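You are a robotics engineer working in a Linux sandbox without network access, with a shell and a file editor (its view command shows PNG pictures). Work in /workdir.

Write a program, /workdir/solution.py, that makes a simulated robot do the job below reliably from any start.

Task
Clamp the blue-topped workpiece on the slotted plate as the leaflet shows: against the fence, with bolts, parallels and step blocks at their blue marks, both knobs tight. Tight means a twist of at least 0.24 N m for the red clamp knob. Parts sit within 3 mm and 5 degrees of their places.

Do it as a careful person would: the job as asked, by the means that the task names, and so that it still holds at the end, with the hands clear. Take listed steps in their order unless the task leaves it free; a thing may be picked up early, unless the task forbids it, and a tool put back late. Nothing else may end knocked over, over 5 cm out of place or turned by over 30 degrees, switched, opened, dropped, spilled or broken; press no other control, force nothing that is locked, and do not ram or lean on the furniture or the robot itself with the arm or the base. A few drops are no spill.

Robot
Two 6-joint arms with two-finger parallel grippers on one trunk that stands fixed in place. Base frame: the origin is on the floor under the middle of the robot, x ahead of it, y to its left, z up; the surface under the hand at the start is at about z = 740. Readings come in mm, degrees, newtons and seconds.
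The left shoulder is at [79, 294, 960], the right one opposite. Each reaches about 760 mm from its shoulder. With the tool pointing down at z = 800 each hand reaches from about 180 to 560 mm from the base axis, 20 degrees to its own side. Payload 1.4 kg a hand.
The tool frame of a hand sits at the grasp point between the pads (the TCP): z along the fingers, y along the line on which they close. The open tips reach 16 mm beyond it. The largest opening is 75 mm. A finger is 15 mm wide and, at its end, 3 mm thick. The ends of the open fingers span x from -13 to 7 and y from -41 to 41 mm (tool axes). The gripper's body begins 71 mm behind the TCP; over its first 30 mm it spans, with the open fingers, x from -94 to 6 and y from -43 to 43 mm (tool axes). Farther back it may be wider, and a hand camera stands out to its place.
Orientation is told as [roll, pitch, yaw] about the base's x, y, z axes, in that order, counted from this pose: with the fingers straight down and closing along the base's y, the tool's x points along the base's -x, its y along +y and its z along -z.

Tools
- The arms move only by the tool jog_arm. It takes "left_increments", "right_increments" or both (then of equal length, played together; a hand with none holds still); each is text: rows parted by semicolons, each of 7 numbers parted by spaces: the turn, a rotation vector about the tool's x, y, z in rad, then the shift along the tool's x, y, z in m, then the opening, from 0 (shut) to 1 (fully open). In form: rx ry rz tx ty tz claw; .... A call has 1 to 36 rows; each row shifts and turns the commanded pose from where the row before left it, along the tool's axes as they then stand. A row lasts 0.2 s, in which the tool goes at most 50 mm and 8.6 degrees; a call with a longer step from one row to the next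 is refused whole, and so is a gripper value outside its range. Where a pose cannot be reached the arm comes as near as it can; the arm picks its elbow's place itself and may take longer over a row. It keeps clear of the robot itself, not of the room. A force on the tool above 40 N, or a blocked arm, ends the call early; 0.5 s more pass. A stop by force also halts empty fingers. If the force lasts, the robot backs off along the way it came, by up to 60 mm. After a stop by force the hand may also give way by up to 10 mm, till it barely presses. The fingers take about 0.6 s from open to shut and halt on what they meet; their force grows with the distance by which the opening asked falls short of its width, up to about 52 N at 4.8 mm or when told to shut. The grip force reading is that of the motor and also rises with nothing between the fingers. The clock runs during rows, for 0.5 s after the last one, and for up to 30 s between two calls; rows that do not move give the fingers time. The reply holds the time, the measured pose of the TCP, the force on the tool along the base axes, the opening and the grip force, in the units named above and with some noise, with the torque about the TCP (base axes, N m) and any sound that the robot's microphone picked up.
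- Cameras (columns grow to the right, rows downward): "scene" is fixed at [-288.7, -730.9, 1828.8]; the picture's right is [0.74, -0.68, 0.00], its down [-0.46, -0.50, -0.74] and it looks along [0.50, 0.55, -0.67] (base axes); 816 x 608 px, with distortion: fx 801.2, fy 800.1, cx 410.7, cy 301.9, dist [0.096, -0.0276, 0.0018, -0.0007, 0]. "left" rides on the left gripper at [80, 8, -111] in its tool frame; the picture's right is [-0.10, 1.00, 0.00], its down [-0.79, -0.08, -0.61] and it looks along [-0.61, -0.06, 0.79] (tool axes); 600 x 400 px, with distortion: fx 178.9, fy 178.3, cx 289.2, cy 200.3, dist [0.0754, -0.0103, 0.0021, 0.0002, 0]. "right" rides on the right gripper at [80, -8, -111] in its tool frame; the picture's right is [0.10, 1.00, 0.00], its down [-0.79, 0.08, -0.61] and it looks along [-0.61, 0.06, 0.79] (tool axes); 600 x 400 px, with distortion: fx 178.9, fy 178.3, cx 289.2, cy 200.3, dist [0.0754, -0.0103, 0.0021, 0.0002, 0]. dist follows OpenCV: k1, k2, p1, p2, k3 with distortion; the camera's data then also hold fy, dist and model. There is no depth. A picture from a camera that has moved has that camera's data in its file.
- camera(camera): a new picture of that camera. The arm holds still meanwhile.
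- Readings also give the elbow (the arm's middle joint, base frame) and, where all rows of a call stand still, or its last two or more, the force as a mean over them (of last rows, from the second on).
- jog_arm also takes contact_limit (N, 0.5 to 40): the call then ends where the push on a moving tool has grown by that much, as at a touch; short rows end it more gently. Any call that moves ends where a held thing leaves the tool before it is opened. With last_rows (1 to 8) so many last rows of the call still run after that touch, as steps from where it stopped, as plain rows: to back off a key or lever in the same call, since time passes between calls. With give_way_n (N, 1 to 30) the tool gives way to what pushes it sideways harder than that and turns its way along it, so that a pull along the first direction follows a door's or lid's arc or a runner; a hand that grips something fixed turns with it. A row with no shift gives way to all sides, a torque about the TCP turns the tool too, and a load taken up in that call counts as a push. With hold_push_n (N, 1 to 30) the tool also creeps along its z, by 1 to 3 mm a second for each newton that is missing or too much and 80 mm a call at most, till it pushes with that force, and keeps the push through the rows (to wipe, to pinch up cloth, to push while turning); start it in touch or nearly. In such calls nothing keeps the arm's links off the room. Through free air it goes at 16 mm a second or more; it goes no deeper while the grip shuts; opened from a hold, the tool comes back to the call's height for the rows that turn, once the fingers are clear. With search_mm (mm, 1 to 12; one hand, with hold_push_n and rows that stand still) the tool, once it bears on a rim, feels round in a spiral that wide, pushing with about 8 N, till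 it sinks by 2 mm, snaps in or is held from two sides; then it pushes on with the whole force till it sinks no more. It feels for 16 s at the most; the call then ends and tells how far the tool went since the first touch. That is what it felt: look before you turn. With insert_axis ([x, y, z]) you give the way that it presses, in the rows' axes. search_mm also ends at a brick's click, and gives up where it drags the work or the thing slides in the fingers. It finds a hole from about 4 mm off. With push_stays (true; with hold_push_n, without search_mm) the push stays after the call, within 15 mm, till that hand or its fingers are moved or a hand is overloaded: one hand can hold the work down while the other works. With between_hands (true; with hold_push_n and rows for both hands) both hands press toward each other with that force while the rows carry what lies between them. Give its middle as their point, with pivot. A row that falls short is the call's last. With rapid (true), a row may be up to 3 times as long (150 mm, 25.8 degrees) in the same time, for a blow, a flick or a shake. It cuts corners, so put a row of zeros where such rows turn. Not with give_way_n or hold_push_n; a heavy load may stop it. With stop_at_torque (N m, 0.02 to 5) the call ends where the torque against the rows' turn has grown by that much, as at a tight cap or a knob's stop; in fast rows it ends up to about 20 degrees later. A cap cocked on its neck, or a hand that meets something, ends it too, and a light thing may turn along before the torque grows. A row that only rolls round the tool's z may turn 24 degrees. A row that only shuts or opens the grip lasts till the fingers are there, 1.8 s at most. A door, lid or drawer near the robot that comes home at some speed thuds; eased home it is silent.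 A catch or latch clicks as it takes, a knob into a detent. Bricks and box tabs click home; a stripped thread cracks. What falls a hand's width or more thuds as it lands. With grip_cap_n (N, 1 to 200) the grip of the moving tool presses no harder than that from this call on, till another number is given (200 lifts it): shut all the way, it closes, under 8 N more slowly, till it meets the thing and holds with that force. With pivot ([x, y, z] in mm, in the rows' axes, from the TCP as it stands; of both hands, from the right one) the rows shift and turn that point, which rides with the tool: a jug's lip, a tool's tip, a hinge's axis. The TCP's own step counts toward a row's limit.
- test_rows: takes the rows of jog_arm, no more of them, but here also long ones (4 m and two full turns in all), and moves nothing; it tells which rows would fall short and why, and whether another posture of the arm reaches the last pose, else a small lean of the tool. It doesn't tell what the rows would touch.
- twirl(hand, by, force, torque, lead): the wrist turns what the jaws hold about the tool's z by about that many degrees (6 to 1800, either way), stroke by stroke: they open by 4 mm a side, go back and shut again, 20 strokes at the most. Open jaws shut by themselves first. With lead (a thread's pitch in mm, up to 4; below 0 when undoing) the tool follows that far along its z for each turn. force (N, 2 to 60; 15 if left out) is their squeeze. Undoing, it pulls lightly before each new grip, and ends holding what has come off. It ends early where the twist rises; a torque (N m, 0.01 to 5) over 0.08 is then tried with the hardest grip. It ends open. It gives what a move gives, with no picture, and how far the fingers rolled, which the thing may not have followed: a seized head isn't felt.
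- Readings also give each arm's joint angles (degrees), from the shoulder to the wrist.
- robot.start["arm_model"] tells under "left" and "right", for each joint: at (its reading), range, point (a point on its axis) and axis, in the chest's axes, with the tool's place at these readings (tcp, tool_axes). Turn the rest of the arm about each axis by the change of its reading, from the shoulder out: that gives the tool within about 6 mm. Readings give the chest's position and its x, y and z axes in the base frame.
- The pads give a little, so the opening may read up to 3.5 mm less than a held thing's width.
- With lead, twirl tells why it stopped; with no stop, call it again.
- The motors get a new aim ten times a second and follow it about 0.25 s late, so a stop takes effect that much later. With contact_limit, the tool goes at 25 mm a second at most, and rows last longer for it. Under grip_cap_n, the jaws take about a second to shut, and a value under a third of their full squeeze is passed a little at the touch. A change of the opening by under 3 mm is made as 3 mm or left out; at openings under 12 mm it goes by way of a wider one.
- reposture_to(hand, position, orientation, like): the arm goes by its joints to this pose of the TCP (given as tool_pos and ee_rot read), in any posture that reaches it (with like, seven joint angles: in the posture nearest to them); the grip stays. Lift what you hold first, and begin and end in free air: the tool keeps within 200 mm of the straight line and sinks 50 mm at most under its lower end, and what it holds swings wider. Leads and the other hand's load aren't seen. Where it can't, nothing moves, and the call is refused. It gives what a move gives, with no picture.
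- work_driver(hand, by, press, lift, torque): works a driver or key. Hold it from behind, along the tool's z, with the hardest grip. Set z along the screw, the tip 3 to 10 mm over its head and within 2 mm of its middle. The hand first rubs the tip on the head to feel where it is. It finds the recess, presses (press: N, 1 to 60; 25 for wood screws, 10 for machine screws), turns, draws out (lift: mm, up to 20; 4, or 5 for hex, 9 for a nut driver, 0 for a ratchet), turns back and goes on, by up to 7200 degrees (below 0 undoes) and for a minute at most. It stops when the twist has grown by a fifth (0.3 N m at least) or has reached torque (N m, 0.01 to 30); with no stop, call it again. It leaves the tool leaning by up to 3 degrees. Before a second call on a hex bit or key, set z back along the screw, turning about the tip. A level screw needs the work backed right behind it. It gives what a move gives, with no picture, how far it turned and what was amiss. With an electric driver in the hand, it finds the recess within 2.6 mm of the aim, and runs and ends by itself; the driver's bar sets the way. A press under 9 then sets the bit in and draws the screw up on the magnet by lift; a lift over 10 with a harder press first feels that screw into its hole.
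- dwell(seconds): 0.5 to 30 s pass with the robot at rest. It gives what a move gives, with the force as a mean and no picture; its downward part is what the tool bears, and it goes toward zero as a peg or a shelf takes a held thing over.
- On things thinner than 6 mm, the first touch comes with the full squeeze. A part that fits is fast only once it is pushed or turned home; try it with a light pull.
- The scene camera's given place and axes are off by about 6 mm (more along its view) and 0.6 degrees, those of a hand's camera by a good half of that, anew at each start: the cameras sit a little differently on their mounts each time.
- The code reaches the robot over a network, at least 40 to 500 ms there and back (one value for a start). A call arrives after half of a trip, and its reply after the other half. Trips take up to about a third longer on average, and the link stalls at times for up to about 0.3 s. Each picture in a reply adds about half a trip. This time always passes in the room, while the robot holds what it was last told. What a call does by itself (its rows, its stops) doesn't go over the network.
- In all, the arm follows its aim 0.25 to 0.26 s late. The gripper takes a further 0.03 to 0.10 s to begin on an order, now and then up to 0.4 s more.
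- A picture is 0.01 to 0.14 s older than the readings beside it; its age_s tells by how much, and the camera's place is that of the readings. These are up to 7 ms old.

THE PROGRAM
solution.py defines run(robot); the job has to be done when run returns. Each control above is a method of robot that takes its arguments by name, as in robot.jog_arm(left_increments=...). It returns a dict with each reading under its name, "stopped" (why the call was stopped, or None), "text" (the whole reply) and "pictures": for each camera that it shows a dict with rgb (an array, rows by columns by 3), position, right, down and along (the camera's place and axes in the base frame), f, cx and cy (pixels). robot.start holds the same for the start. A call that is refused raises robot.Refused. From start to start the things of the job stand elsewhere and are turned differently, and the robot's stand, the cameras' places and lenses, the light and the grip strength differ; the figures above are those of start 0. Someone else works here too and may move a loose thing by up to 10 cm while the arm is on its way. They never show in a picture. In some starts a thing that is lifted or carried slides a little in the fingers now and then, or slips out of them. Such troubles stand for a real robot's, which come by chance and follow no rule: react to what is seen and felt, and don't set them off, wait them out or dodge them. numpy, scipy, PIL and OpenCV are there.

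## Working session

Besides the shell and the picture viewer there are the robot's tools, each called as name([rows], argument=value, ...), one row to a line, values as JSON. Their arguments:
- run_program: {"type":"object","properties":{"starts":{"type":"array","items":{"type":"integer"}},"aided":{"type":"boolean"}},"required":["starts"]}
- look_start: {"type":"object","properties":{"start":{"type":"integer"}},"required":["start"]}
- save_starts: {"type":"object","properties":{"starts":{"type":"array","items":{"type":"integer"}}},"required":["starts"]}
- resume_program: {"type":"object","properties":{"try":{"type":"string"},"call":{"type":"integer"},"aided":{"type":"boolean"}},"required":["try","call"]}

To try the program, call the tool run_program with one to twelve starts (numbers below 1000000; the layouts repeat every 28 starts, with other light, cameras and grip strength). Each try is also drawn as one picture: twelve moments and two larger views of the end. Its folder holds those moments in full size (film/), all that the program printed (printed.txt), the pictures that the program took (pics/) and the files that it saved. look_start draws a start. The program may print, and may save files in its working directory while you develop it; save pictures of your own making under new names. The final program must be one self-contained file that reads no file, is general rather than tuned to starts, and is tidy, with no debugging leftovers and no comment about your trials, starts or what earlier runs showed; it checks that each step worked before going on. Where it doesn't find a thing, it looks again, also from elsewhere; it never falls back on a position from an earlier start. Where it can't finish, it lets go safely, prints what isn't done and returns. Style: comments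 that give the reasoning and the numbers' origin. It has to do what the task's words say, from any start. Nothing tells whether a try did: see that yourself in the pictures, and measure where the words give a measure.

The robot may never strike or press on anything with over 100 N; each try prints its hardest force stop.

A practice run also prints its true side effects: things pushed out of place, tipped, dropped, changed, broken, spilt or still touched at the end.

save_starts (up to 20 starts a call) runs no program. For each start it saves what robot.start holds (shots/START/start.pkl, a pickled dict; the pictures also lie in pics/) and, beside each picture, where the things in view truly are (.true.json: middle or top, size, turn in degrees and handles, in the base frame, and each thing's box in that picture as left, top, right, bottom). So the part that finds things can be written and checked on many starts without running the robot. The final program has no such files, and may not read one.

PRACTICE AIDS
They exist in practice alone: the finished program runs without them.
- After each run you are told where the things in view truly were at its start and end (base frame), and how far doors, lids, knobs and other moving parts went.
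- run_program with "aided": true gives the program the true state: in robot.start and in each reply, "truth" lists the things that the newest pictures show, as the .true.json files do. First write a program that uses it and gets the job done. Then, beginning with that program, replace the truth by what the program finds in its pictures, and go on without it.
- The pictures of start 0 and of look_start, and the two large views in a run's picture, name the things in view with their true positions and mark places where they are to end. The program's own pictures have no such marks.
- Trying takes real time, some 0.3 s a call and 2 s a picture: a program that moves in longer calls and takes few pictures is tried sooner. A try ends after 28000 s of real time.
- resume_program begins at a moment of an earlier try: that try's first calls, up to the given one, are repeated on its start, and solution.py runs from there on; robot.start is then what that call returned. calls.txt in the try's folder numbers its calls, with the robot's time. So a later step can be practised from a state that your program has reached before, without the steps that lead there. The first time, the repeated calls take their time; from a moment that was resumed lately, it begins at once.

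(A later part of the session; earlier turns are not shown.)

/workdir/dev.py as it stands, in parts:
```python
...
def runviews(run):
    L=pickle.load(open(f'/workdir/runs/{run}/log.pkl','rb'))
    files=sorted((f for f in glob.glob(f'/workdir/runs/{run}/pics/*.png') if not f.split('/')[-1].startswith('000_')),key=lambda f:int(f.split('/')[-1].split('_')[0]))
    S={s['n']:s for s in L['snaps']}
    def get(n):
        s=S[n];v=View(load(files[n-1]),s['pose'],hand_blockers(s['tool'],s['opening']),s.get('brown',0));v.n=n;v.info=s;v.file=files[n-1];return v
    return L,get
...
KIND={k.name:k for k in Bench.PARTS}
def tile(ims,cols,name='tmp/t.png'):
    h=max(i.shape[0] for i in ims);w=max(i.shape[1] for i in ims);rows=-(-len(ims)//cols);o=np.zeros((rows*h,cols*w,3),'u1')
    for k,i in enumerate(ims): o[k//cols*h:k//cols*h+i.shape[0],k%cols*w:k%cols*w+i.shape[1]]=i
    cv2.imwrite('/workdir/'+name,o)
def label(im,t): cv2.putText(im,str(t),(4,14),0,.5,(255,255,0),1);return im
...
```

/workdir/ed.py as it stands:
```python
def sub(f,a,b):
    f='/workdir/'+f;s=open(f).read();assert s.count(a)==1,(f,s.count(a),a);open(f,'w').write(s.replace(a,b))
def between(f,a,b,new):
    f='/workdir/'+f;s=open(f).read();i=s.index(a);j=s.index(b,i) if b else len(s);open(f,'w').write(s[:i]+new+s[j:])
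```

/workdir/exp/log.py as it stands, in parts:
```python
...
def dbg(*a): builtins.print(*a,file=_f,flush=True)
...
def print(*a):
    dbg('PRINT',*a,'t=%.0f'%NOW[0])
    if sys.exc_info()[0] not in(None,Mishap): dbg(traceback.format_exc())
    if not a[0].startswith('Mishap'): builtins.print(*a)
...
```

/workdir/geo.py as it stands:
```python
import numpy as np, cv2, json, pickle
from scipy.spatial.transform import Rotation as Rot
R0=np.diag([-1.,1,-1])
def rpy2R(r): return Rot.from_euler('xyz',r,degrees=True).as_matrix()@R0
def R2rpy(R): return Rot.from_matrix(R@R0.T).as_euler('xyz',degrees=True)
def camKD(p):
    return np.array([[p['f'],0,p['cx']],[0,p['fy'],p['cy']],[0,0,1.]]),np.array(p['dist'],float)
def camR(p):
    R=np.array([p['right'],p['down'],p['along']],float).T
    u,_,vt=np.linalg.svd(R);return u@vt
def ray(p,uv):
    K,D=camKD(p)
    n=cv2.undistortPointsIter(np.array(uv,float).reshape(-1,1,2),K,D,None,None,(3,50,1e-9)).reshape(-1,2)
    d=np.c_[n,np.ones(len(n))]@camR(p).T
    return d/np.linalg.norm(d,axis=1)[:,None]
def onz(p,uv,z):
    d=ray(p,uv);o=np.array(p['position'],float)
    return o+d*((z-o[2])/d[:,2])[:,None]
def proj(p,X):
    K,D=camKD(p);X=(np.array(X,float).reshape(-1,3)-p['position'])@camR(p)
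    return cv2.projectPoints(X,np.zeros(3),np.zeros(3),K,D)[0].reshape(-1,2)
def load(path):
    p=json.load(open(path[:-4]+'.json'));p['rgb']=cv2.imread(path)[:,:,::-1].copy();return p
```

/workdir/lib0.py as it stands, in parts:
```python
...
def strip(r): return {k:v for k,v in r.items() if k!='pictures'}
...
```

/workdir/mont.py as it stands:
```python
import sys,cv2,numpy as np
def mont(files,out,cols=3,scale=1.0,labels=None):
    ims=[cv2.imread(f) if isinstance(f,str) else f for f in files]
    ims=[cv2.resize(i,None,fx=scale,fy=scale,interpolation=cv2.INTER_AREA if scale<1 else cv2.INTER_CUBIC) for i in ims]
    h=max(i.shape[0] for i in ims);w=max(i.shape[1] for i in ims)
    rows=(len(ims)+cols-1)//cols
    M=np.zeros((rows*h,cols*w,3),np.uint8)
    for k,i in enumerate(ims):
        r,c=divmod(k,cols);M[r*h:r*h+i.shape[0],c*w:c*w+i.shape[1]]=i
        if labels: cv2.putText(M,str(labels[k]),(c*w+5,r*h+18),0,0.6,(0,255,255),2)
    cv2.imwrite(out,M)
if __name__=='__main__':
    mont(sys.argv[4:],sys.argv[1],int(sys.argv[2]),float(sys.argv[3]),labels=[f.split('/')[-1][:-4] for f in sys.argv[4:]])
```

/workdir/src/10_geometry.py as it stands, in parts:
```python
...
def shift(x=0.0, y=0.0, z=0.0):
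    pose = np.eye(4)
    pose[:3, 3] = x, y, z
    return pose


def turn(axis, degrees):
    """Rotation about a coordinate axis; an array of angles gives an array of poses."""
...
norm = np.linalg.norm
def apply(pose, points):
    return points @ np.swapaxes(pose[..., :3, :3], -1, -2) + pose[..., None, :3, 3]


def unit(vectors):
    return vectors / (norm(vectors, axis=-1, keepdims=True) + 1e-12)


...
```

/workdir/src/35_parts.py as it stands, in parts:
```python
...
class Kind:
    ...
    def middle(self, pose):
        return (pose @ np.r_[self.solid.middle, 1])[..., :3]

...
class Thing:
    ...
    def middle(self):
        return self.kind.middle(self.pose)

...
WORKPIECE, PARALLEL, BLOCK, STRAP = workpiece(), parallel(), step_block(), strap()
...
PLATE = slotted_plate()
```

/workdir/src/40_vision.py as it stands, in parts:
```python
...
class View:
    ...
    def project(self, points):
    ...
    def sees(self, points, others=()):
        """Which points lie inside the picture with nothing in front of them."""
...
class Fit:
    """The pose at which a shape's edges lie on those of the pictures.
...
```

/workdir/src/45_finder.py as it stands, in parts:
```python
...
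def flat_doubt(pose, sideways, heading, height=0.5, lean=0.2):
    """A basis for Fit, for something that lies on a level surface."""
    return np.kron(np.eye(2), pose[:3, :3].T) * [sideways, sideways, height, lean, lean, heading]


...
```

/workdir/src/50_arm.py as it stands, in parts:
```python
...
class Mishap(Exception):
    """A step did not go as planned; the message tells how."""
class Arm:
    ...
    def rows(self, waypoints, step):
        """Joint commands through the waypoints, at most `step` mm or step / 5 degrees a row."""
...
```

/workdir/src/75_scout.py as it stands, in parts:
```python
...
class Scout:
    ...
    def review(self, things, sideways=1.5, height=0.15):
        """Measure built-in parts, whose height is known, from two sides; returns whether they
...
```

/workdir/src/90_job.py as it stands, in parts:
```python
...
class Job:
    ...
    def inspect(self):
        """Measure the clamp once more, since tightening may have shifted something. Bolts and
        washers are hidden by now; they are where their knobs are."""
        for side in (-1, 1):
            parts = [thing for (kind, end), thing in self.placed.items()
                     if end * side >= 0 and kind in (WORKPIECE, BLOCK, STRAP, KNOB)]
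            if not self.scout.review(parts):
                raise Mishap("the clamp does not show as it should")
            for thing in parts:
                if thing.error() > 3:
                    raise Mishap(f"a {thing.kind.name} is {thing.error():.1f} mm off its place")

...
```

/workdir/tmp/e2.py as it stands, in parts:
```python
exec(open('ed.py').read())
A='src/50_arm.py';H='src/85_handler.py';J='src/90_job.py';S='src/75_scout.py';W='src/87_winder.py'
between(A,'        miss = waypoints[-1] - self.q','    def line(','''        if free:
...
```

```bash
cd /workdir; cat > t_slips.py <<'EOF'
import glob,re,collections
picks=collections.Counter();rows=[]
for f in sorted(glob.glob('runs/0[3-5]*/dbg.txt')):
    run=f[5:-8]
    if int(run[:3])<35: continue
    last=None;n=0;loads=0;t0=0;tl=0
    for l in open(f):
        m=re.search(r'snap \d+ . t=(\d+)',l)
        if m: tl=int(m.group(1))
        if l.startswith(' pick'):
            m=re.match(r' pick (.*) (left|right) cost \S+ w (\d+) tilt (\d+) q.*hold \[(.*?)\]',l);last=(m.group(1),int(m.group(3)),int(m.group(4)),' '.join(m.group(5).split()));picks[last[:2]]+=1;loads=0;n+=1
        if l.startswith('   see_load'): loads+=1
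        if l.startswith('PRINT') and 'left the tool' in l: rows.append((run,n,last,loads,re.search(r'row (\d+)',l).group(1),l.split('t=')[-1].strip(),tl))
for r in rows: print(*r)
C=collections.Counter(r[2][:2] for r in rows)
print({k:(C[k],v) for k,v in sorted(picks.items())})
print(len(glob.glob('runs/0[3-5]*/dbg.txt')))
EOF
python t_slips.py
```

```text
039_start60 14 ('step block', 25, 60, '26. 0. 27. -0. -120. -0.') 0 6 1985 1974
039_start60 17 ('strap', 24, 0, '-4. 0. 17. -0. -180. -0.') 0 9 2256 2247
039_start81 12 ('step block', 27, 53, '18. 9. 33. 96. -96. -47.') 1 6 975 972
041_start87 17 ('strap', 24, 15, '-3. 0. 20. -0. -165. -0.') 0 5 1242 1233
041_start90 8 ('workpiece', 50, 23, '-10. 0. 37. -0. -158. -0.') 0 11 665 654
041_start90 18 ('strap', 24, 22, '-0. -0. 21. 177. 0. -35.') 0 8 1286 1276
042_start110 4 ('parallel', 10, 22, '11. -0. 35. -115. 115. -23.') 0 11 457 449
042_start118 4 ('parallel', 10, 30, '-10. -0. 29. 110. -110. -30.') 0 5 401 392
042_start118 8 ('workpiece', 50, 23, '-10. -0. 37. 177. 0. -35.') 0 11 660 652
046_start143 8 ('step block', 25, 15, '6. 0. 20. -0. -165. -0.') 1 10 643 639
046_start146 3 ('fence', 56, 15, '6. -0. 29. 119. -119. -16.') 1 5 385 381
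046_start146 18 ('strap', 24, 22, '-0. -0. 21. 177. 0. -35.') 1 5 1527 1524
046_start146 20 ('strap', 24, 22, '-0. -0. 21. 177. 0. -35.') 1 5 1655 1651
046_start149 10 ('step block', 18, 60, '27. -13. 36. -91. -91. 52.') 1 8 874 870
046_start149 14 ('strap', 24, 22, '-0. -0. 21. 177. 0. -35.') 0 8 1210 1201
046_start149 15 ('strap', 24, 22, '-0. -0. 21. 177. 0. -35.') 1 5 1262 1259
046_start159 15 ('strap', 24, 7, '5. 0. 17. 180. 0. -12.') 1 5 1198 1195
046_start163 4 ('fence', 56, 8, '-1. -0. 29. -123. -123. 8.') 1 16 454 448
046_start165 9 ('workpiece', 60, 30, '-16. -0. 33. -110. -110. 30.') 0 5 863 855
048_start163 6 ('parallel', 10, 23, '-18. -0. 31. -115. -115. 23.') 1 5 529 525
048_start177 5 ('parallel', 10, 23, '-18. -0. 31. -115. -115. 23.') 1 3 617 613
048_start177 16 ('strap', 24, 23, '-0. -0. 21. 177. 0. -35.') 1 4 1469 1466
048_start177 20 ('knob', 30, 7, '-0. 0. 20. -34. 169. -2.') 0 11 1862 1853
048_start180 7 ('parallel', 10, 23, '-18. -0. 31. -115. -115. 23.') 1 7 634 630
050_start196 8 ('step block', 25, 8, '3. 0. 23. -0. -173. -0.') 0 11 740 728
050_start213 5 ('parallel', 10, 22, '-18. -0. 31. -115. -115. 23.') 0 10 500 490
050_start213 6 ('parallel', 10, 22, '-11. -0. 31. -115. -115. 23.') 1 5 549 546
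050_start213 12 ('step block', 25, 37, '3. 0. 29. 170. 0. -58.') 0 13 904 886
050_start215 4 ('fence', 56, 38, '9. 0. 27. -96. -96. 47.') 1 8 578 574
050_start223 4 ('parallel', 10, 22, '-18. -0. 31. -115. -115. 23.') 0 6 458 447
051_start233 4 ('step block', 27, 37, '14. -9. 36. -106. -106. 36.') 0 9 347 337
051_start289 3 ('step block', 18, 60, '32. -13. 27. -91. -91. 52.') 1 12 273 268
052_start345 5 ('parallel', 10, 23, '-18. -0. 31. -115. -115. 23.') 1 6 596 593
052_start348 18 ('strap', 24, 15, '3. 0. 20. -178. -0. -23.') 0 11 1456 1445
052_start354 8 ('step block', 18, 38, '19. -13. 43. -106. -106. 36.') 1 13 649 644
053_start368 6 ('parallel', 10, 15, '-19. -0. 35. -119. -119. 16.') 1 4 600 597
053_start372 11 ('step block', 27, 22, '9. 9. 37. 115. -115. -23.') 0 9 833 824
053_start372 12 ('step block', 27, 30, '11. 9. 37. 110. -110. -30.') 1 19 901 896
053_start375 6 ('workpiece', 50, 0, '-0. -0. 30. -180. -0. -0.') 0 9 673 661
053_start375 16 ('strap', 24, 8, '-12. 0. 17. 0. 173. 0.') 0 6 1799 1789
053_start379 4 ('parallel', 10, 22, '-18. -0. 31. -115. -115. 23.') 0 6 401 394
053_start379 6 ('parallel', 10, 23, '-18. -0. 31. -115. -115. 23.') 1 10 515 511
{('bolt', 8): (0, 251), ('fence', 14): (0, 51), ('fence', 56): (3, 104), ('knob', 30): (1, 412), ('knob', 32): (0, 70), ('parallel', 10): (12, 294), ('parallel', 16): (0, 2), ('parallel', 70): (0, 12), ('step block', 18): (3, 37), ('step block', 25): (4, 212), ('step block', 27): (4, 166), ('strap', 10): (0, 1), ('strap', 24): (11, 310), ('strap', 70): (0, 28), ('washer', 22): (0, 203), ('workpiece', 50): (3, 84), ('workpiece', 60): (1, 28), ('workpiece', 64): (0, 104)}
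142
```

```bash
cd /workdir; cat dev.py | head -70; sed -n 1,80p src/40_vision.py
```

```text
import glob,pickle,json,time,sys
exec(compile(''.join(open(f).read() for f in sorted(glob.glob('/workdir/src/*.py'))),'src','exec'))
from geo import load
from mont import mont
np.set_printoptions(precision=2,suppress=True,linewidth=200)
def draw(view,items,crop=None,k=4,others=(),raw=False):
    """items: [(shape,pose)]; returns BGR crop around the first item"""
    P=[]
    for shape,pose in items:
        rows,out=shape.edges(apply(inv(pose),view.eye[None])[0]);p=apply(pose,rows[:,:3]);s=view.sees(p,others);P.append((view.project(p[s]),out[s]))
    if crop is None or np.isscalar(crop):
        u=P[0][0] if len(P[0][0]) else np.array([[300,200.]]);c=(u.min(0)+u.max(0))/2;r=crop or max(30,(u.max(0)-u.min(0)).max()/2+12)
        k=k if crop else 200/r;crop=(c[0]-r,c[1]-r,c[0]+r,c[1]+r)
    M=np.array([[k,0,-crop[0]*k],[0,k,-crop[1]*k]],float)
    im=cv2.warpAffine(view.rgb,M,(int((crop[2]-crop[0])*k),int((crop[3]-crop[1])*k)),flags=cv2.INTER_CUBIC).clip(0,255)
    im=(255*(im/255)**.75).astype('u1')[:,:,::-1].copy()
    if not raw:
      for u,out in P:
        for x,o in zip(u*k+M[:,2],out): cv2.circle(im,tuple(int(v*16) for v in x),12,(0,255,0) if o else (0,255,255),-1,cv2.LINE_AA,4)
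    return im
def runviews(run):
    L=pickle.load(open(f'/workdir/runs/{run}/log.pkl','rb'))
    files=sorted((f for f in glob.glob(f'/workdir/runs/{run}/pics/*.png') if not f.split('/')[-1].startswith('000_')),key=lambda f:int(f.split('/')[-1].split('_')[0]))
    S={s['n']:s for s in L['snaps']}
    def get(n):
        s=S[n];v=View(load(files[n-1]),s['pose'],hand_blockers(s['tool'],s['opening']),s.get('brown',0));v.n=n;v.info=s;v.file=files[n-1];return v
    return L,get
def zoom(v,p,half,out=400,up=True):
    """virtual upright pinhole view centred on world point p, covering +-half mm"""
    z=unit(p-v.eye);x=unit(np.cross(z,[0,0,1.]));y=np.cross(z,x);g=(np.arange(out)-out/2+.5)/out*2*half
    P=p+g[None,:,None]*x+g[:,None,None]*y
    im=cv2.remap(v.rgb,v.project(P).astype('f4'),None,cv2.INTER_CUBIC).clip(0,255)
    def to(Q):
        d=Q-v.eye;d=d/(d@z)[:,None]*((p-v.eye)@z);return np.c_[d@x,d@y]/(2*half)*out+out/2-.5
    return (255*(im/255)**.75).astype('u1')[:,:,::-1].copy(),to
def over(v,p,half,items,out=400,others=()):
    im,to=zoom(v,p,half,out)
    for shape,pose in items:
        rows,o=shape.edges(apply(inv(pose),v.eye[None])[0]);P=apply(pose,rows[:,:3]);s=v.sees(P,others)
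        for x,k in zip(to(P[s]),o[s]): cv2.circle(im,tuple(int(a*16) for a in x),14,(0,255,0) if k else (0,255,255),-1,cv2.LINE_AA,4)
    return im
def plane(v,o,ex,ey,rx,ry,k=10,tick=5):
    """rectify onto the plane o+a*ex+b*ey (b up), with ticks"""
    a=np.arange(rx[0],rx[1],1/k)+.5/k;b=np.arange(ry[1],ry[0],-1/k)-.5/k
    P=np.array(o,float)+a[None,:,None]*np.array(ex,float)+b[:,None,None]*np.array(ey,float)
    im=cv2.remap(v.rgb,v.project(P).astype('f4'),None,cv2.INTER_CUBIC).clip(0,255)
    im=(255*(im/255)**.6).astype('u1')[:,:,::-1].copy()
    for x in np.arange(np.ceil(rx[0]/tick)*tick,rx[1],tick):
        for y in np.arange(np.ceil(ry[0]/tick)*tick,ry[1],tick):
            c=(int((x-rx[0])*k),int((ry[1]-y)*k));cv2.drawMarker(im,c,(0,255,255) if x and y else (0,0,255),cv2.MARKER_CROSS,5,1)
        if x%(2*tick)==0: cv2.putText(im,'%g'%x,(int((x-rx[0])*k)-6,im.shape[0]-3),0,.4,(0,255,0),1)
    for y in np.arange(np.ceil(ry[0]/tick)*tick,ry[1],tick): cv2.putText(im,'%g'%y,(0,int((ry[1]-y)*k)+4),0,.4,(0,255,0),1)
    return im

KIND={k.name:k for k in Bench.PARTS}
def tile(ims,cols,name='tmp/t.png'):
    h=max(i.shape[0] for i in ims);w=max(i.shape[1] for i in ims);rows=-(-len(ims)//cols);o=np.zeros((rows*h,cols*w,3),'u1')
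    for k,i in enumerate(ims): o[k//cols*h:k//cols*h+i.shape[0],k%cols*w:k%cols*w+i.shape[1]]=i
    cv2.imwrite('/workdir/'+name,o)
def label(im,t): cv2.putText(im,str(t),(4,14),0,.5,(255,255,0),1);return im
def full(v): return label((255*(v.rgb/255)**.75).astype('u1')[:,:,::-1].copy(),v.n)


# ---------------------------------------------------------------- pictures and edge fitting

class View:
    """A picture with its camera's pose and the solids (with poses) that may block its sight."""

    def __init__(self, picture, pose, blockers=(), brown=0, locked=False):
        self.rgb = picture["rgb"].astype(np.float32)
        self.brown = brown  # the table's log_colour for this camera
        self.focal = np.array([picture["f"], picture["fy"]])
        self.centre = np.array([picture["cx"], picture["cy"]])
        self.distortion = np.array(picture["dist"], float)
        self.pose = pose
        self.blockers = list(blockers)
        self.locked = locked  # whether its pose has been measured on the plate

    @property
    def eye(self):
        return self.pose[:3, 3]

    def project(self, points):
        local = (points - self.eye) @ self.pose[:3, :3]
        x, y = np.moveaxis(local[..., :2] / np.maximum(local[..., 2:], 1e-3), -1, 0)
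        k1, k2, p1, p2, _ = self.distortion
        # The lens polynomial folds back far outside the picture, so it is cut off there.
        r2 = np.minimum(x * x + y * y, 5)
        gain = 1 + k1 * r2 + k2 * r2 * r2
        bent = [x * gain + 2 * p1 * x * y + p2 * (r2 + 2 * x * x),
                y * gain + 2 * p2 * x * y + p1 * (r2 + 2 * y * y)]
        pixels = np.stack(bent, -1) * self.focal + self.centre
        return np.where((r2 < 5)[..., None], pixels, -999.0)

    def colours(self, pixels):
        """Colours at a two-dimensional array of pixel positions."""
        return cv2.remap(self.rgb, pixels.astype(np.float32), None, cv2.INTER_LINEAR,
                         borderMode=cv2.BORDER_REPLICATE)

    def painted(self, points, paint):
        colour = log_colour(self.colours(self.project(points))) - self.brown
        return paint(*np.moveaxis(colour, -1, 0)).astype(np.float32)

    def frames(self, pixels):
        return ((pixels > 4) & (pixels < np.array(self.rgb.shape[1::-1]) - 5)).all(-1)

    def sees(self, points, others=()):
        """Which points lie inside the picture with nothing in front of them."""
        seen = self.frames(self.project(points))
        rays = unit(points - self.eye)
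        for solid, pose in self.blockers + list(others):
            middle = apply(pose, solid.middle[None])[0] - self.eye
            close = seen & (middle @ middle - (rays @ middle) ** 2 < solid.radius ** 2)
            if close.any():
                back = inv(pose)
                seen[close] = ~solid.hides(apply(back, points[close]), apply(back, self.eye[None])[0])
        return seen


class Profiles:
    """Edge strength across each visible edge point of a shape, within `reach` pixels."""

    STEP = 0.5

    def __init__(self, views, shape, pose, reach, others):
        self.offsets = np.arange(-reach, reach + 0.01, self.STEP)
        parts = [(np.zeros((0, len(self.offsets))), np.zeros((0, 6)), np.zeros(0, bool))]
        parts += filter(None, (self.sample(view, shape, pose, others) for view in views))
        self.strength, self.slope, self.outline = (np.concatenate(p) for p in zip(*parts))

    def sample(self, view, shape, pose, others):
        rows, outline = shape.edges(apply(inv(pose), view.eye[None])[0])
        points = apply(pose, rows[:, :3])
        seen = view.sees(points, others)
        rows, outline, points = rows[seen], outline[seen], points[seen]
        if not len(rows):
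            return None
        pixels = view.project(points)
        tangent = unit(view.project(points + 0.1 * rows[:, 3:6] @ pose[:3, :3].T) - pixels)
        normal = tangent[:, ::-1] * [-1, 1]
        moved = [view.project(apply(pose @ twist(e), rows[:, :3])) for e in np.eye(6) * 0.01]
```

```bash
cd /workdir; export OMP_NUM_THREADS=1; cat > t_faces.py <<'EOF'
from dev import *
# average the block's side face and back face over many views in which it stands at a known pose
def faces(run):
    L,get=runviews(run);k=8;acc={}
    for s in L['snaps']:
        B=[p for n,p in s['things'] if n=='step block' and p is not None and p[2,2]>.99]
        if not B: continue
        others=[(KIND[n].solid,p) for n,p in s['things'] if p is not None]
        if s['load']: others.append((KIND[s['load']].solid,s['tool']@s['hold']))
        v=None
        for bi,p in enumerate(B):
            if abs(p[2,3])>1.5 or norm(abs(p[:2,3])-[0,78])>3: continue
            eye=s['pose'][:3,3];m=BLOCK.middle(p)
            if norm(eye-m)>175: continue
            v=v or get(s['n'])
            for name,o,ex,n in(('side',[0,12.6,0],[1,0,0],[0,1,0]),('side',[0,-12.6,0],[1,0,0],[0,-1,0]),('back',[22.6,0,0],[0,1,0],[1,0,0])):
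                if (p[:3,:3]@n)@unit(eye-m)<0.4: continue
                a=np.arange(-28,28,1/k);b=np.arange(50,-5,-1/k)
                P=apply(p,(np.array(o)+a[None,:,None]*np.array(ex)+b[:,None,None]*np.array([0,0,1.])).reshape(-1,3)).reshape(len(b),len(a),3)
                vis=v.sees(P[::4,::4].reshape(-1,3),[x for x in others if x[1] is not p]).reshape(P[::4,::4].shape[:2]).astype('f4')
                vis=cv2.resize(cv2.erode(vis,np.ones((5,5))),P.shape[1::-1])
                im=cv2.remap(v.rgb.mean(-1),v.project(P).astype('f4'),None,cv2.INTER_CUBIC)
                A=acc.setdefault((name,int(np.sign(p[1,3]))),[0,0,0]);A[0]+=im*vis;A[1]+=vis;A[2]+=1
    out=[]
    for key in(('side',-1),('back',-1),('side',1),('back',1)):
        if key not in acc: out.append(np.zeros((440,448,3),'u1'));continue
        A=acc[key];im=A[0]/np.maximum(A[1],1e-3);c=im[260:380,250:310] if key[0]=='side' else im[80:360,160:290]
        lo,hi=np.percentile(c,50)-9,np.percentile(c,50)+9
        g=(255*((im-lo)/(hi-lo)).clip(0,1)).astype('u1');out.append(label(cv2.cvtColor(g,cv2.COLOR_GRAY2BGR),'%s %s n=%d %.0f'%(run[4:],key,A[2],lo+9)))
    return out
tile([i for r in sys.argv[1:] for i in faces(r)],4)
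EOF
python t_faces.py 053_start372 053_start377 052_start354
```

```text
(no output)
```

View /workdir/tmp/t.png

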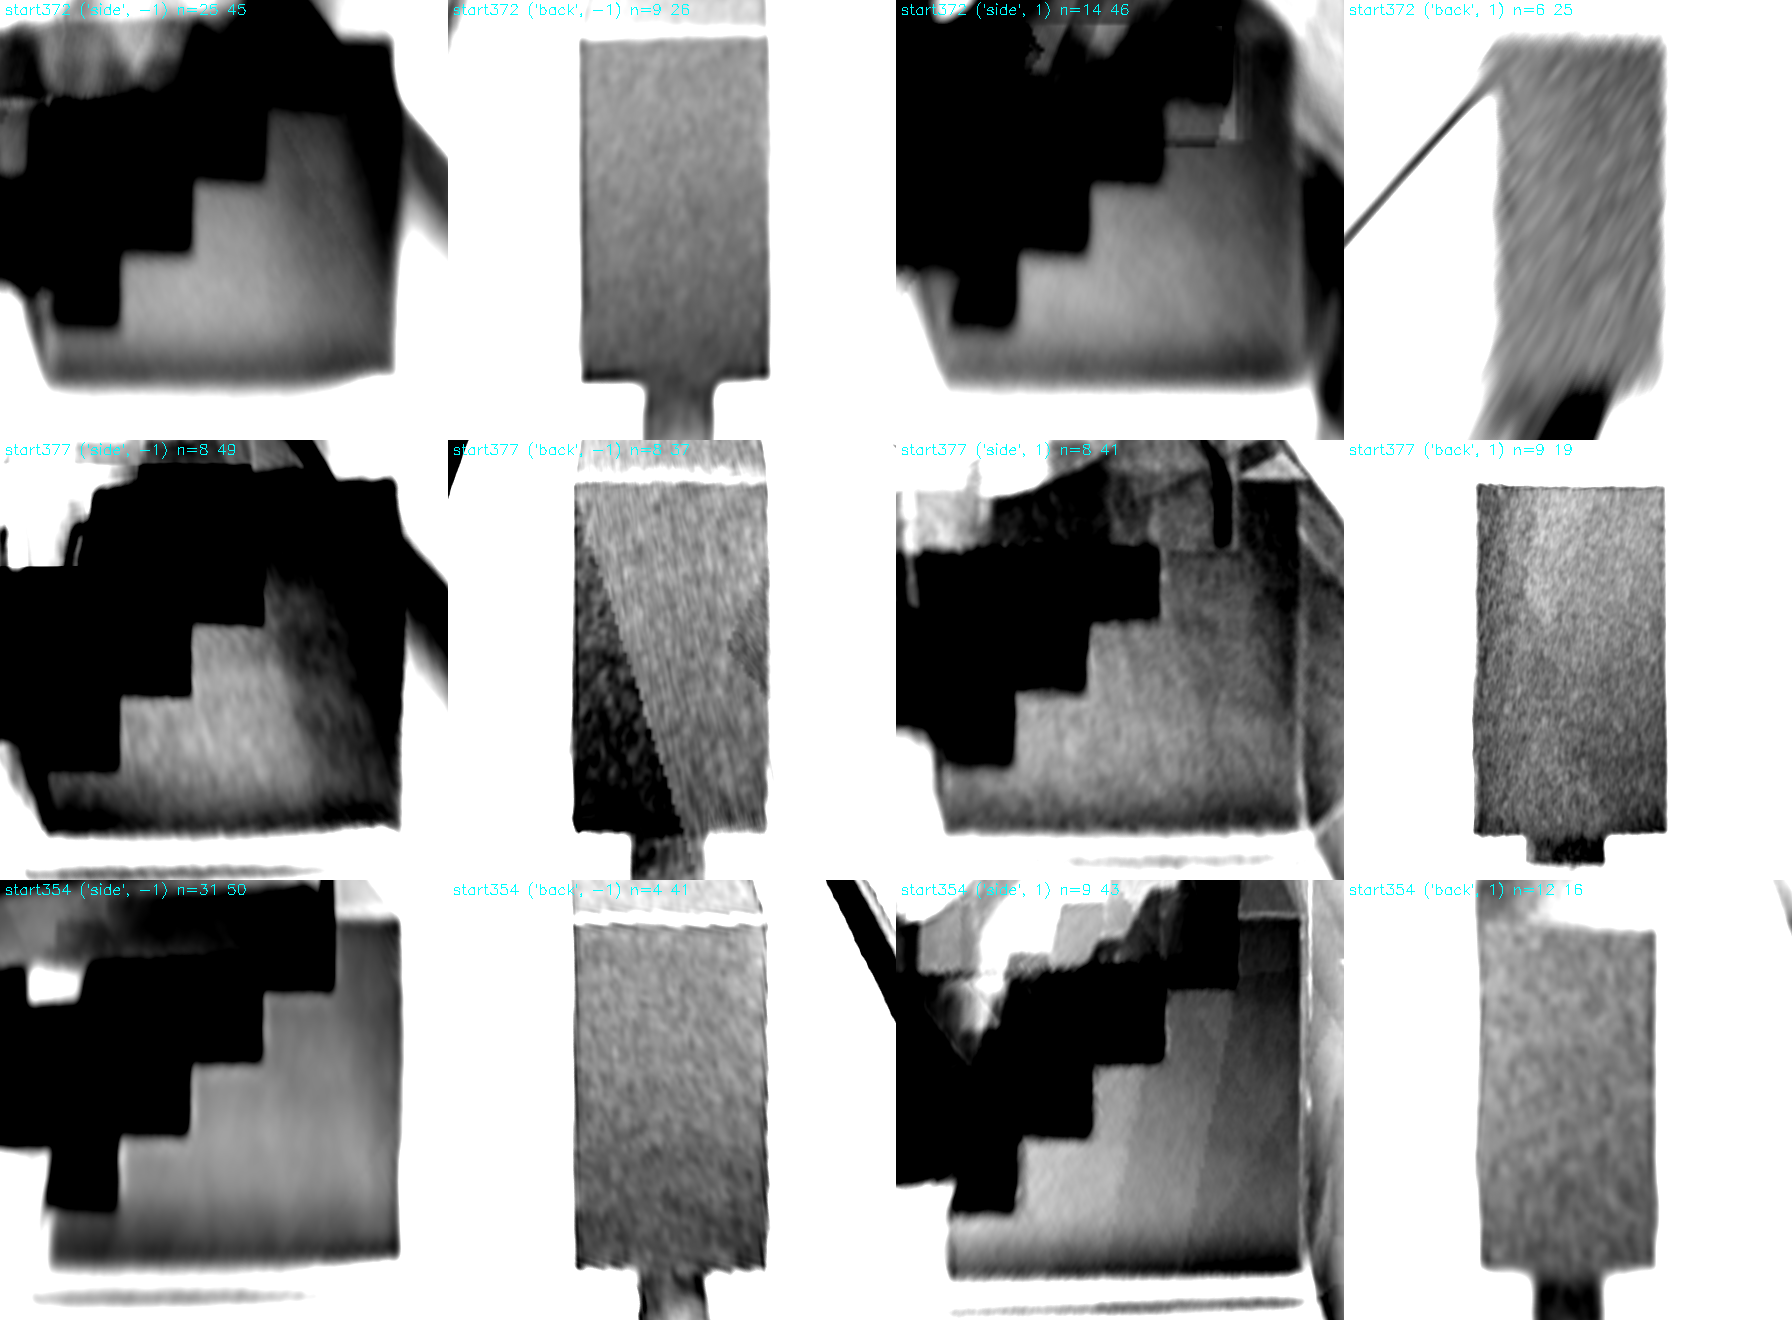

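```bash
cd /workdir; export OMP_NUM_THREADS=1; cat > t_final.py <<'EOF'
from dev import *
for run in sorted(sys.argv[1:]):
    L,get=runviews(run);S=L['snaps'][-4:];out=[]
    things=[(n,p) for n,p in S[-1]['things'] if p is not None]
    for side,pair in((-1,S[:2]),(1,S[2:])):
        V=[get(s['n']) for s in pair]
        for n,p in things:
            m=KIND[n].middle(p)
            if n in('workpiece','step block','strap','knob') and (n=='workpiece' or m[1]*side>0):
                f=Fit(V,KIND[n].solid,p,flat_doubt(p,1.5,2,.15),[(PLATE,np.eye(4))]+[(KIND[k].solid,q) for k,q in things if q is not p])
                out.append('%s %.2f/%d'%(n[:4],f.support,f.count))
    print(run,' | '.join(out))
EOF
python t_final.py $(ls runs | grep -E "^05[23]" | grep -v 355); grep -B12 -A6 UNSOUND runs/053_start375/dbg.txt | cut -c1-150
```

```text
052_start338 work 0.75/320 | step 0.64/105 | stra 0.61/150 | knob 0.63/228 | work 0.71/333 | step 0.68/108 | stra 0.64/136 | knob 0.58/220
052_start339 work 0.81/304 | step 0.70/165 | stra 0.80/125 | knob 0.67/224 | work 0.73/303 | step 0.64/111 | stra 0.65/142 | knob 0.69/226
052_start342 work 0.73/321 | step 0.64/166 | stra 0.72/126 | knob 0.58/228 | work 0.83/311 | step 0.59/113 | stra 0.72/149 | knob 0.51/226
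052_start345 work 0.64/315 | step 0.50/119 | stra 0.65/125 | knob 0.49/221 | work 0.80/313 | step 0.69/119 | stra 0.73/140 | knob 0.74/228
052_start348 work 0.81/330 | step 0.80/122 | stra 0.76/151 | knob 0.51/224 | work 0.78/330 | step 0.76/100 | stra 0.82/132 | knob 0.60/231
052_start352 work 0.68/312 | step 0.55/114 | stra 0.65/135 | knob 0.44/224 | work 0.62/313 | step 0.56/117 | stra 0.47/141 | knob 0.42/226
052_start354 work 0.81/312 | step 0.63/114 | stra 0.78/140 | knob 0.73/224 | work 0.81/313 | step 0.68/118 | stra 0.76/133 | knob 0.76/218
052_start356 work 0.74/318 | step 0.68/163 | stra 0.67/136 | knob 0.68/226 | work 0.72/337 | step 0.65/70 | stra 0.57/140 | knob 0.63/222
052_start359 work 0.73/307 | step 0.50/115 | stra 0.70/135 | knob 0.51/224 | work 0.66/324 | step 0.49/109 | stra 0.39/146 | knob 0.40/226
052_start361 work 0.75/330 | step 0.70/162 | stra 0.64/132 | knob 0.55/219 | work 0.83/318 | step 0.62/114 | stra 0.77/145 | knob 0.59/220
052_start362 work 0.74/306 | step 0.48/165 | stra 0.69/130 | knob 0.52/228 | work 0.62/326 | step 0.62/106 | stra 0.44/134 | knob 0.60/228
053_start364 work 0.73/332 | step 0.81/72 | stra 0.64/143 | knob 0.78/228 | work 0.75/318 | step 0.71/105 | stra 0.65/130 | knob 0.68/220
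053_start365 work 0.76/321 | step 0.68/124 | stra 0.61/141 | knob 0.73/226 | work 0.71/331 | step 0.66/103 | stra 0.59/135 | knob 0.59/218
053_start368 work 0.59/330 | step 0.53/72 | stra 0.52/150 | knob 0.54/230 | work 0.53/327 | step 0.56/101 | stra 0.34/159 | knob 0.34/223
053_start369 work 0.83/317 | step 0.62/114 | stra 0.79/133 | knob 0.56/224 | work 0.77/316 | step 0.68/118 | stra 0.77/137 | knob 0.63/235
053_start371 work 0.77/313 | step 0.55/127 | stra 0.68/135 | knob 0.68/230 | work 0.79/315 | step 0.62/109 | stra 0.70/124 | knob 0.69/223
053_start372 work 0.64/309 | step 0.45/115 | stra 0.48/153 | knob 0.38/228 | work 0.53/330 | step 0.45/102 | stra 0.28/134 | knob 0.48/232
053_start374 work 0.81/315 | step 0.57/116 | stra 0.66/139 | knob 0.54/225 | work 0.77/312 | step 0.62/110 | stra 0.63/156 | knob 0.44/224
053_start375 work 0.63/319 | step 0.48/106 | stra 0.42/160 | knob 0.38/220 | work 0.57/307 | step 0.47/111 | stra 0.48/145 | knob 0.46/228
053_start377 work 0.77/322 | step 0.75/116 | stra 0.75/150 | knob 0.73/218 | work 0.71/303 | step 0.57/108 | stra 0.59/134 | knob 0.53/226
053_start378 work 0.87/318 | step 0.79/169 | stra 0.83/136 | knob 0.78/223 | work 0.84/312 | step 0.75/165 | stra 0.83/132 | knob 0.54/228
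053_start379 work 0.87/319 | step 0.62/115 | stra 0.81/134 | knob 0.52/224 | work 0.71/316 | step 0.56/128 | stra 0.55/129 | knob 0.42/224
053_start383 work 0.84/321 | step 0.59/174 | stra 0.84/135 | knob 0.58/223 | work 0.74/321 | step 0.60/133 | stra 0.62/137 | knob 0.51/224
   wind 67 miss [ 0.3 -2.2  0.3 -0.7 -0.6 -1.6] F [-1.7, 4.2, 0.2] T [-0.29, 0.03, 0.2] w 29.3
   wind 90 miss [ 0.2 -2.5  0.6 -0.7 -0.3 -1.7] F [7.4, -4.8, 0.1] T [-0.14, -0.04, 0.23] w 29.3
   wind 112 miss [ 0.  -2.6  0.6 -0.6  0.  -1.9] F [7.6, -5.6, -0.9] T [0.0, -0.01, 0.23] w 29.3
   wind 135 miss [-0.4 -2.7  0.7 -0.3  0.3 -2.4] F [4.8, -3.9, -0.6] T [0.06, 0.1, 0.36] w 29.0
     grip 48.0 -> 48.2
    snap 357 l t=2736 plate n=610 s=0.68 [ 0.1 -0.3  0.4 -0.1 -0.   0. ]
     settle 2 [-0.09 -0.44 -0.66 -0.21  0.43  0.04] ()
     grip 0.0 -> 29.7
   wind 15 miss [ 0.2 -1.2 -0.7 -0.3 -1.  -2.8] F [-9.6, 7.7, 0.5] T [-0.28, -0.21, 0.47] w 29.7
     grip 48.0 -> 47.7
    snap 358 l t=2751 plate n=397 s=0.67 [ 0.3  0.2 -0.3  0.  -0.   0. ]
    snap 359 l t=2757 plate n=337 s=0.79 [-0.3 -0.4 -0.2 -0.   0.1 -0. ]
  review knob (0.3 -41.9 49.0 yaw 168.0 tilt 0.0) err [ 0.3 -0.9 -1. ] yaw -0 UNSOUND
DONE knob -1 (0.3 -41.9 49.0 yaw 168.0 tilt 0.0) call 1467 t=2757 cpu 167
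STEP knob 1
    snap 360 l t=2763 plate n=470 s=0.65 [-0.2  0.2 -0.9  0.   0.1  0. ]
    snap 361 l t=2767 plate n=243 s=0.64 [ 0.4  0.  -0.2  0.  -0.   0. ]
  review bolt (0.2 42.8 -13.5 yaw 89.9 tilt 0.4) err [-0.6 -0.   0.5] yaw -0 
    snap 362 r t=2779 plate n=427 s=0.70 [-1.1  0.1 -0.8 -0.1  0.   0.1]
```

```bash
cd /workdir; export OMP_NUM_THREADS=1; cat > t_shows2.py <<'EOF'
from dev import *
import re,collections
# support of true fits in reviews, and of fits of parts that are not yet there
T=collections.defaultdict(list);Fa=collections.defaultdict(list)
def lw(x,y,z,end=1): return shift(x,y,z)@turn(Z,90*end)
NEXT={'fence':[('parallel',lw(-12.2,20,0)),('parallel',lw(-12.2,-20,0))],'parallel':[('workpiece',lw(0,0,16))],'workpiece':[('step block',lw(0,78,0)),('step block',lw(0,-78,0,-1))],'step block':[('strap',lw(0,55,36)),('strap',lw(0,-55,36,-1))],'strap':[('washer',shift(0,43,46)),('washer',shift(0,-43,46))],'washer':[('knob',shift(0,43,50)),('knob',shift(0,-43,50))]}
for run in sorted(sys.argv[1:]):
    L,get=runviews(run);S={s['n']:s for s in L['snaps']};ns=[];last=None
    for l in open(f'runs/{run}/dbg.txt'):
        if l.startswith('    snap'): ns.append(int(l.split()[1]))
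        if l.startswith('  review'): last=ns[-2:]
        if l.startswith('DONE') and 'False' not in l:
            name=re.match(r'DONE (.*) -?\d \(',l).group(1);m=np.array([float(x) for x in re.search(r'\((\S+) (\S+) (\S+)',l).groups()])
            V=[get(n) for n in last];things=[(n,p) for n,p in S[last[-1]]['things'] if p is not None]
            def sup(n,p):
                o=[(PLATE,np.eye(4))]+[(KIND[k].solid,q) for k,q in things if q is not p]
                a,b=(Fit(V,KIND[n].solid,p,flat_doubt(p,d,2,.15),o) for d in(1.5,4.5));f=b if b.merit>1.2*a.merit else a
                return f.support,f.count
            p=min((p for n,p in things if n==name),key=lambda p:norm(p[:3,3]-m))
            T[name].append((round(sup(name,p)[0],2),run[9:]))
            for n,g in NEXT.get(name,[]):
                if abs(g[1,3]-m[1])<60 or name=='workpiece':
                    s,c=sup(n,g)
                    if c>=30: Fa[n].append(round(s,2))
for k in T: print(k,'true',sorted(T[k])[:7],'| false',sorted(Fa[k])[::-1][:8],len(Fa[k]))
EOF
python t_shows2.py $(ls runs | grep -E "^05[023]")
```

```text
bolt true [(np.float64(0.44), '352'), (np.float64(0.47), '197'), (np.float64(0.48), '375'), (np.float64(0.49), '359'), (np.float64(0.49), '377'), (np.float64(0.5), '355'), (np.float64(0.51), '352')] | false [] 0
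fence true [(np.float64(0.38), '362'), (np.float64(0.4), '201'), (np.float64(0.48), '372'), (np.float64(0.49), '368'), (np.float64(0.52), '209'), (np.float64(0.52), '223'), (np.float64(0.52), '375')] | false [] 0
parallel true [(np.float64(0.33), '201'), (np.float64(0.38), '369'), (np.float64(0.39), '197'), (np.float64(0.4), '374'), (np.float64(0.41), '198'), (np.float64(0.41), '372'), (np.float64(0.45), '352')] | false [np.float64(0.37), np.float64(0.34), np.float64(0.34), np.float64(0.32), np.float64(0.28), np.float64(0.28), np.float64(0.28), np.float64(0.28)] 72
workpiece true [(np.float64(0.49), '375'), (np.float64(0.52), '368'), (np.float64(0.53), '372'), (np.float64(0.55), '198'), (np.float64(0.59), '197'), (np.float64(0.61), '206'), (np.float64(0.62), '374')] | false [np.float64(0.28), np.float64(0.25), np.float64(0.25), np.float64(0.24), np.float64(0.24), np.float64(0.23), np.float64(0.23), np.float64(0.22)] 72
step block true [(np.float64(0.41), '199'), (np.float64(0.41), '372'), (np.float64(0.42), '198'), (np.float64(0.42), '201'), (np.float64(0.42), '362'), (np.float64(0.42), '368'), (np.float64(0.42), '379')] | false [np.float64(0.42), np.float64(0.42), np.float64(0.4), np.float64(0.38), np.float64(0.38), np.float64(0.36), np.float64(0.36), np.float64(0.35)] 72
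strap true [(np.float64(0.42), '372'), (np.float64(0.46), '368'), (np.float64(0.46), '379'), (np.float64(0.48), '368'), (np.float64(0.49), '372'), (np.float64(0.49), '375'), (np.float64(0.5), '345')] | false [np.float64(0.41), np.float64(0.36), np.float64(0.35), np.float64(0.35), np.float64(0.35), np.float64(0.34), np.float64(0.33), np.float64(0.33)] 71
washer true [(np.float64(0.38), '375'), (np.float64(0.4), '372'), (np.float64(0.41), '368'), (np.float64(0.42), '372'), (np.float64(0.44), '352'), (np.float64(0.47), '198'), (np.float64(0.48), '379')] | false [np.float64(0.41), np.float64(0.38), np.float64(0.36), np.float64(0.35), np.float64(0.32), np.float64(0.31), np.float64(0.29), np.float64(0.29)] 70
knob true [(np.float64(0.28), '375'), (np.float64(0.31), '368'), (np.float64(0.31), '372'), (np.float64(0.33), '352'), (np.float64(0.33), '375'), (np.float64(0.34), '198'), (np.float64(0.34), '359')] | false [np.float64(0.25), np.float64(0.25), np.float64(0.22), np.float64(0.21), np.float64(0.21), np.float64(0.2), np.float64(0.2), np.float64(0.2)] 70
```

```bash
cd /workdir; python - <<'EOF'
from ed import *
sub('src/90_job.py','''            if not self.scout.review(parts):
                raise Mishap("the clamp does not show as it should")
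''','''            self.scout.review(parts)
''')
EOF
F='^     (load|grip|sight|settle)|^    snap|   wind|!! send|sightings'; awk '/STEP parallel 1/{f=1} /STEP workpiece/{f=0} f' runs/053_start374/dbg.txt | grep -vE "$F" | cut -c1-150 | grep -vE "see_load|approach" | head -70
```

```text
STEP parallel 1
  inspect parallel (-38.3 282.9 -29.8 yaw 105.0 tilt 0.1) err [0.7 0.9 0.2] yaw 0 cpu 86
 pick parallel left cost 3.5 w 10 tilt 22 q [-11.  21. 135.  -2.  93.   4.] hold [ -11.   -0.   31. -115. -115.   23.] to (-12.2 20.0 0.0 yaw 90.0 til
   track parallel (-38.8 282.0 -29.8 yaw 104.8 tilt 0.1) moved [-0.7  0.7  0.  -0.   0.  -0.2] err [0.2 0.  0.2] yaw -0
   track parallel (-39.0 281.9 -29.7 yaw 104.5 tilt 0.1) moved [-0.   0.2  0.  -0.   0.1 -0.2] err [ 0.  -0.1  0.3] yaw -0
  feel_load (-11.8 20.1 0.3 yaw 89.8 tilt 0.8) err [-0.8  0.   0.3] yaw -0 T1
  touch_down off 0.4 (-11.8 20.1 0.3 yaw 89.8 tilt 0.8) aim (-12.2 20.0 0.0 yaw 90.0 tilt 0.0)
   track parallel (-11.0 20.2 0.0 yaw 90.0 tilt 0.0) moved [ 0.2 -0.2  0.  -0.  -0.  -0. ] err [0.  0.2 0. ] yaw -0
  review parallel (-10.6 20.2 -0.1 yaw 90.2 tilt 0.0) err [ 0.3  0.2 -0.1] yaw 0 
DONE parallel 1 (-10.6 20.2 -0.1 yaw 90.2 tilt 0.0) call 560 t=817 cpu 88
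```

```bash
cd /workdir; F='^     (load|grip|sight|settle)|^    snap|   wind|!! send|sightings'; awk '/STEP parallel -1/{f=1} /STEP parallel 1/{f=0} f' runs/053_start374/dbg.txt | grep -vE "$F" | cut -c1-140 | grep -vE "see_load|approach|inspect|feel_load" | head -70; grep -n "def parallel()" -A12 src/35_parts.py
```

```text
STEP parallel -1
 pick parallel left cost 4.8 w 10 tilt 0 q [  6.  22. 136.  19.  91.  38.] hold [ -0.   0.  17. 127. 127.   0.] to (-125.0 -30.0 -30.0 yaw 0
   track parallel (-145.2 160.6 -30.0 yaw 121.7 tilt 0.1) moved [ 0.2  0.5  0.  -0.   0.  -0.3] err [-0.2  0.6 -0. ] yaw -0
   track parallel (-144.9 160.4 -30.0 yaw 121.8 tilt 0.1) moved [-0.3 -0.2  0.  -0.   0.   0.1] err [0.1 0.4 0. ] yaw -0
  touch_down off 2.5 (-123.2 -31.7 -29.7 yaw -0.4 tilt 0.5) aim (-125.0 -30.0 -30.0 yaw 0.0 tilt 0.0)
   track parallel (-122.9 -31.7 -30.0 yaw 0.6 tilt 0.0) moved [-0.   0.1  0.  -0.   0.   0.6] err [0.1 0.3 0. ] yaw 1
 pick parallel left cost 3.3 w 10 tilt 23 q [ 39.  25. 127.   9.  74. -48.] hold [ -11.   -0.   31. -115. -115.   23.] to (-12.2 -20.0 0.0 y
   track parallel (-122.4 -31.5 -29.9 yaw 0.8 tilt 0.0) moved [0.1 0.2 0.  0.  0.  0.2] err [0.6 0.5 0.1] yaw 1
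   track parallel (-122.1 -31.1 -29.9 yaw 0.5 tilt 0.1) moved [ 0.3  0.4  0.  -0.   0.1 -0.2] err [0.9 0.9 0.1] yaw 1
  touch_down off 1.1 (-12.1 -21.1 0.3 yaw 89.0 tilt 0.6) aim (-12.2 -20.0 0.0 yaw 90.0 tilt 0.0)
  touch_down off 0.8 (-11.4 -20.1 0.2 yaw 90.6 tilt 0.6) aim (-12.2 -20.0 0.0 yaw 90.0 tilt 0.0)
   track parallel (-11.1 -19.9 0.0 yaw 90.8 tilt 0.0) moved [-0.  -0.3  0.  -0.   0.   0.8] err [-0.1  0.1  0. ] yaw -0
  review parallel (-10.4 -19.8 -0.2 yaw 91.5 tilt 0.1) err [ 0.6  0.2 -0.2] yaw 0 
PRINT Mishap: a parallel is 1.8 mm off its place. t=538
 pick parallel left cost 3.9 w 10 tilt 22 q [ 37.  33. 107.  18. 105.  36.] hold [ -18.   -0.   31. -115. -115.   23.] to (-9.7 -19.8 -0.5 y
   track parallel (-10.5 -19.7 -0.4 yaw 91.0 tilt 0.0) moved [ 0.1  0.9  0.  -0.   0.  -0.3] err [ 0.5  0.3 -0.4] yaw -0
   track parallel (-10.6 -19.7 -0.4 yaw 90.8 tilt 0.0) moved [-0.   0.1  0.  -0.   0.  -0.2] err [ 0.4  0.3 -0.4] yaw -0
  touch_down off 1.2 (-13.1 -19.3 0.5 yaw 91.1 tilt 0.8) aim (-12.2 -20.0 0.0 yaw 90.0 tilt 0.0)
  touch_down off 1.0 (-11.5 -20.7 0.2 yaw 89.8 tilt 0.3) aim (-12.2 -20.0 0.0 yaw 90.0 tilt 0.0)
   track parallel (-10.6 -20.9 0.0 yaw 90.3 tilt 0.1) moved [-0.2 -0.5  0.   0.   0.1  0.3] err [-0.6  0.1  0. ] yaw -1
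  review parallel (-10.3 -20.9 -0.1 yaw 90.6 tilt 0.1) err [-0.3  0.1 -0.1] yaw -0 
PRINT Mishap: a parallel is 2.1 mm off its place. t=592
 pick parallel left cost 4.0 w 10 tilt 23 q [ 38.  32. 107.  18. 105.  36.] hold [ -18.   -0.   31. -115. -115.   23.] to (-10.1 -20.9 -0.6 
   track parallel (-9.6 -20.8 -0.6 yaw 90.3 tilt 0.1) moved [ 0.1 -0.4  0.   0.   0.  -0.4] err [ 0.3  0.2 -0.6] yaw -1
   track parallel (-10.1 -20.9 -0.6 yaw 90.2 tilt 0.1) moved [-0.1  0.5  0.   0.   0.  -0. ] err [-0.1  0.1 -0.6] yaw -1
  touch_down off 1.6 (-13.2 -18.7 0.3 yaw 89.8 tilt 0.6) aim (-12.2 -20.0 0.0 yaw 90.0 tilt 0.0)
  touch_down off 2.0 (-11.4 -21.9 0.3 yaw 89.1 tilt 0.5) aim (-12.2 -20.0 0.0 yaw 90.0 tilt 0.0)
  touch_down off 3.3 (-9.4 -21.8 0.1 yaw 89.2 tilt 0.4) aim (-12.2 -20.0 0.0 yaw 90.0 tilt 0.0)
  touch_down off 3.2 (-11.4 -23.1 0.2 yaw 88.4 tilt 0.4) aim (-12.2 -20.0 0.0 yaw 90.0 tilt 0.0)
   track parallel (-10.7 -22.3 0.0 yaw 90.0 tilt 0.0) moved [ 1.   0.2  0.  -0.   0.   0. ] err [ 0.3 -0.3  0. ] yaw 0
  review parallel (-10.6 -22.4 -0.2 yaw 90.6 tilt 0.1) err [ 0.4 -0.4 -0.2] yaw 1 
PRINT Mishap: a parallel is 2.9 mm off its place. t=668
 pick parallel left cost 4.0 w 10 tilt 23 q [ 37.  32. 107.  18. 105.  35.] hold [ -18.   -0.   31. -115. -115.   23.] to (-10.4 -22.1 -0.4 
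   track parallel (-10.5 -22.4 -0.4 yaw 90.1 tilt 0.2) moved [-0.3  0.1  0.  -0.   0.  -0.1] err [ 0.5 -0.4 -0.4] yaw 0
   track parallel (-10.4 -22.4 -0.3 yaw 90.0 tilt 0.2) moved [-0.  -0.1  0.  -0.   0.  -0.1] err [ 0.6 -0.4 -0.3] yaw -0
  touch_down off 2.0 (-14.0 -19.1 0.5 yaw 90.7 tilt 0.7) aim (-12.2 -20.0 0.0 yaw 90.0 tilt 0.0)
  touch_down off 2.4 (-11.2 -22.1 0.3 yaw 89.2 tilt 0.5) aim (-12.2 -20.0 0.0 yaw 90.0 tilt 0.0)
  touch_down off 2.7 (-10.4 -22.0 0.0 yaw 89.1 tilt 0.1) aim (-12.2 -20.0 0.0 yaw 90.0 tilt 0.0)
  touch_down off 0.8 (-11.4 -19.8 0.2 yaw 91.0 tilt 0.4) aim (-12.2 -20.0 0.0 yaw 90.0 tilt 0.0)
   track parallel (-10.6 -20.1 0.0 yaw 91.0 tilt 0.1) moved [-0.2 -0.4  0.  -0.   0.1  1. ] err [-0.6 -0.1  0. ] yaw 0
  review parallel (-10.1 -20.0 -0.2 yaw 91.5 tilt 0.1) err [-0.1  0.  -0.2] yaw 0 
PRINT Mishap: a parallel is 2.1 mm off its place. t=743
  review parallel (-10.1 -20.1 -0.4 yaw 91.5 tilt 0.1) err [-0.1 -0.1 -0.4] yaw 1 
DONE parallel -1 (-10.1 -20.1 -0.4 yaw 91.5 tilt 0.1) call 520 t=762 cpu 84
163:def parallel():
164-    over = shift(z=16) @ turn(X, 180)
165-    return Kind("parallel", Solid(box(-5, 5, -35, 35, 0, 16)), steel, None,
166-                np.vstack([turns(2), turns(2) @ over]), [turn(Y, 90)],
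167-                [Pinch(ACROSS_X, 10, (-35, 35, 0, 16)), Pinch(ACROSS_Y, 70, (-5, 5, 0, 16)),
168-                 Pinch(shift(z=8) @ ACROSS_Z, 16, (-5, 5, -35, 35))], leans=[turn(Y, 18)])
169-
170-
171-def step_block():
172-    steps = [(9 * i - 22.5, 22.5, 9 * i, 9 * i + 9) for i in range(5)]
173-    slabs = [box(x0, x1, -12.5, 12.5, z0, z1) for x0, x1, z0, z1 in steps]
174-    lengthwise = [Pinch(shift((x0 + x1) / 2) @ ACROSS_X, x1 - x0, (-12.5, 12.5, z0, z1))
175-                  for x0, x1, z0, z1 in steps[2:]]
```

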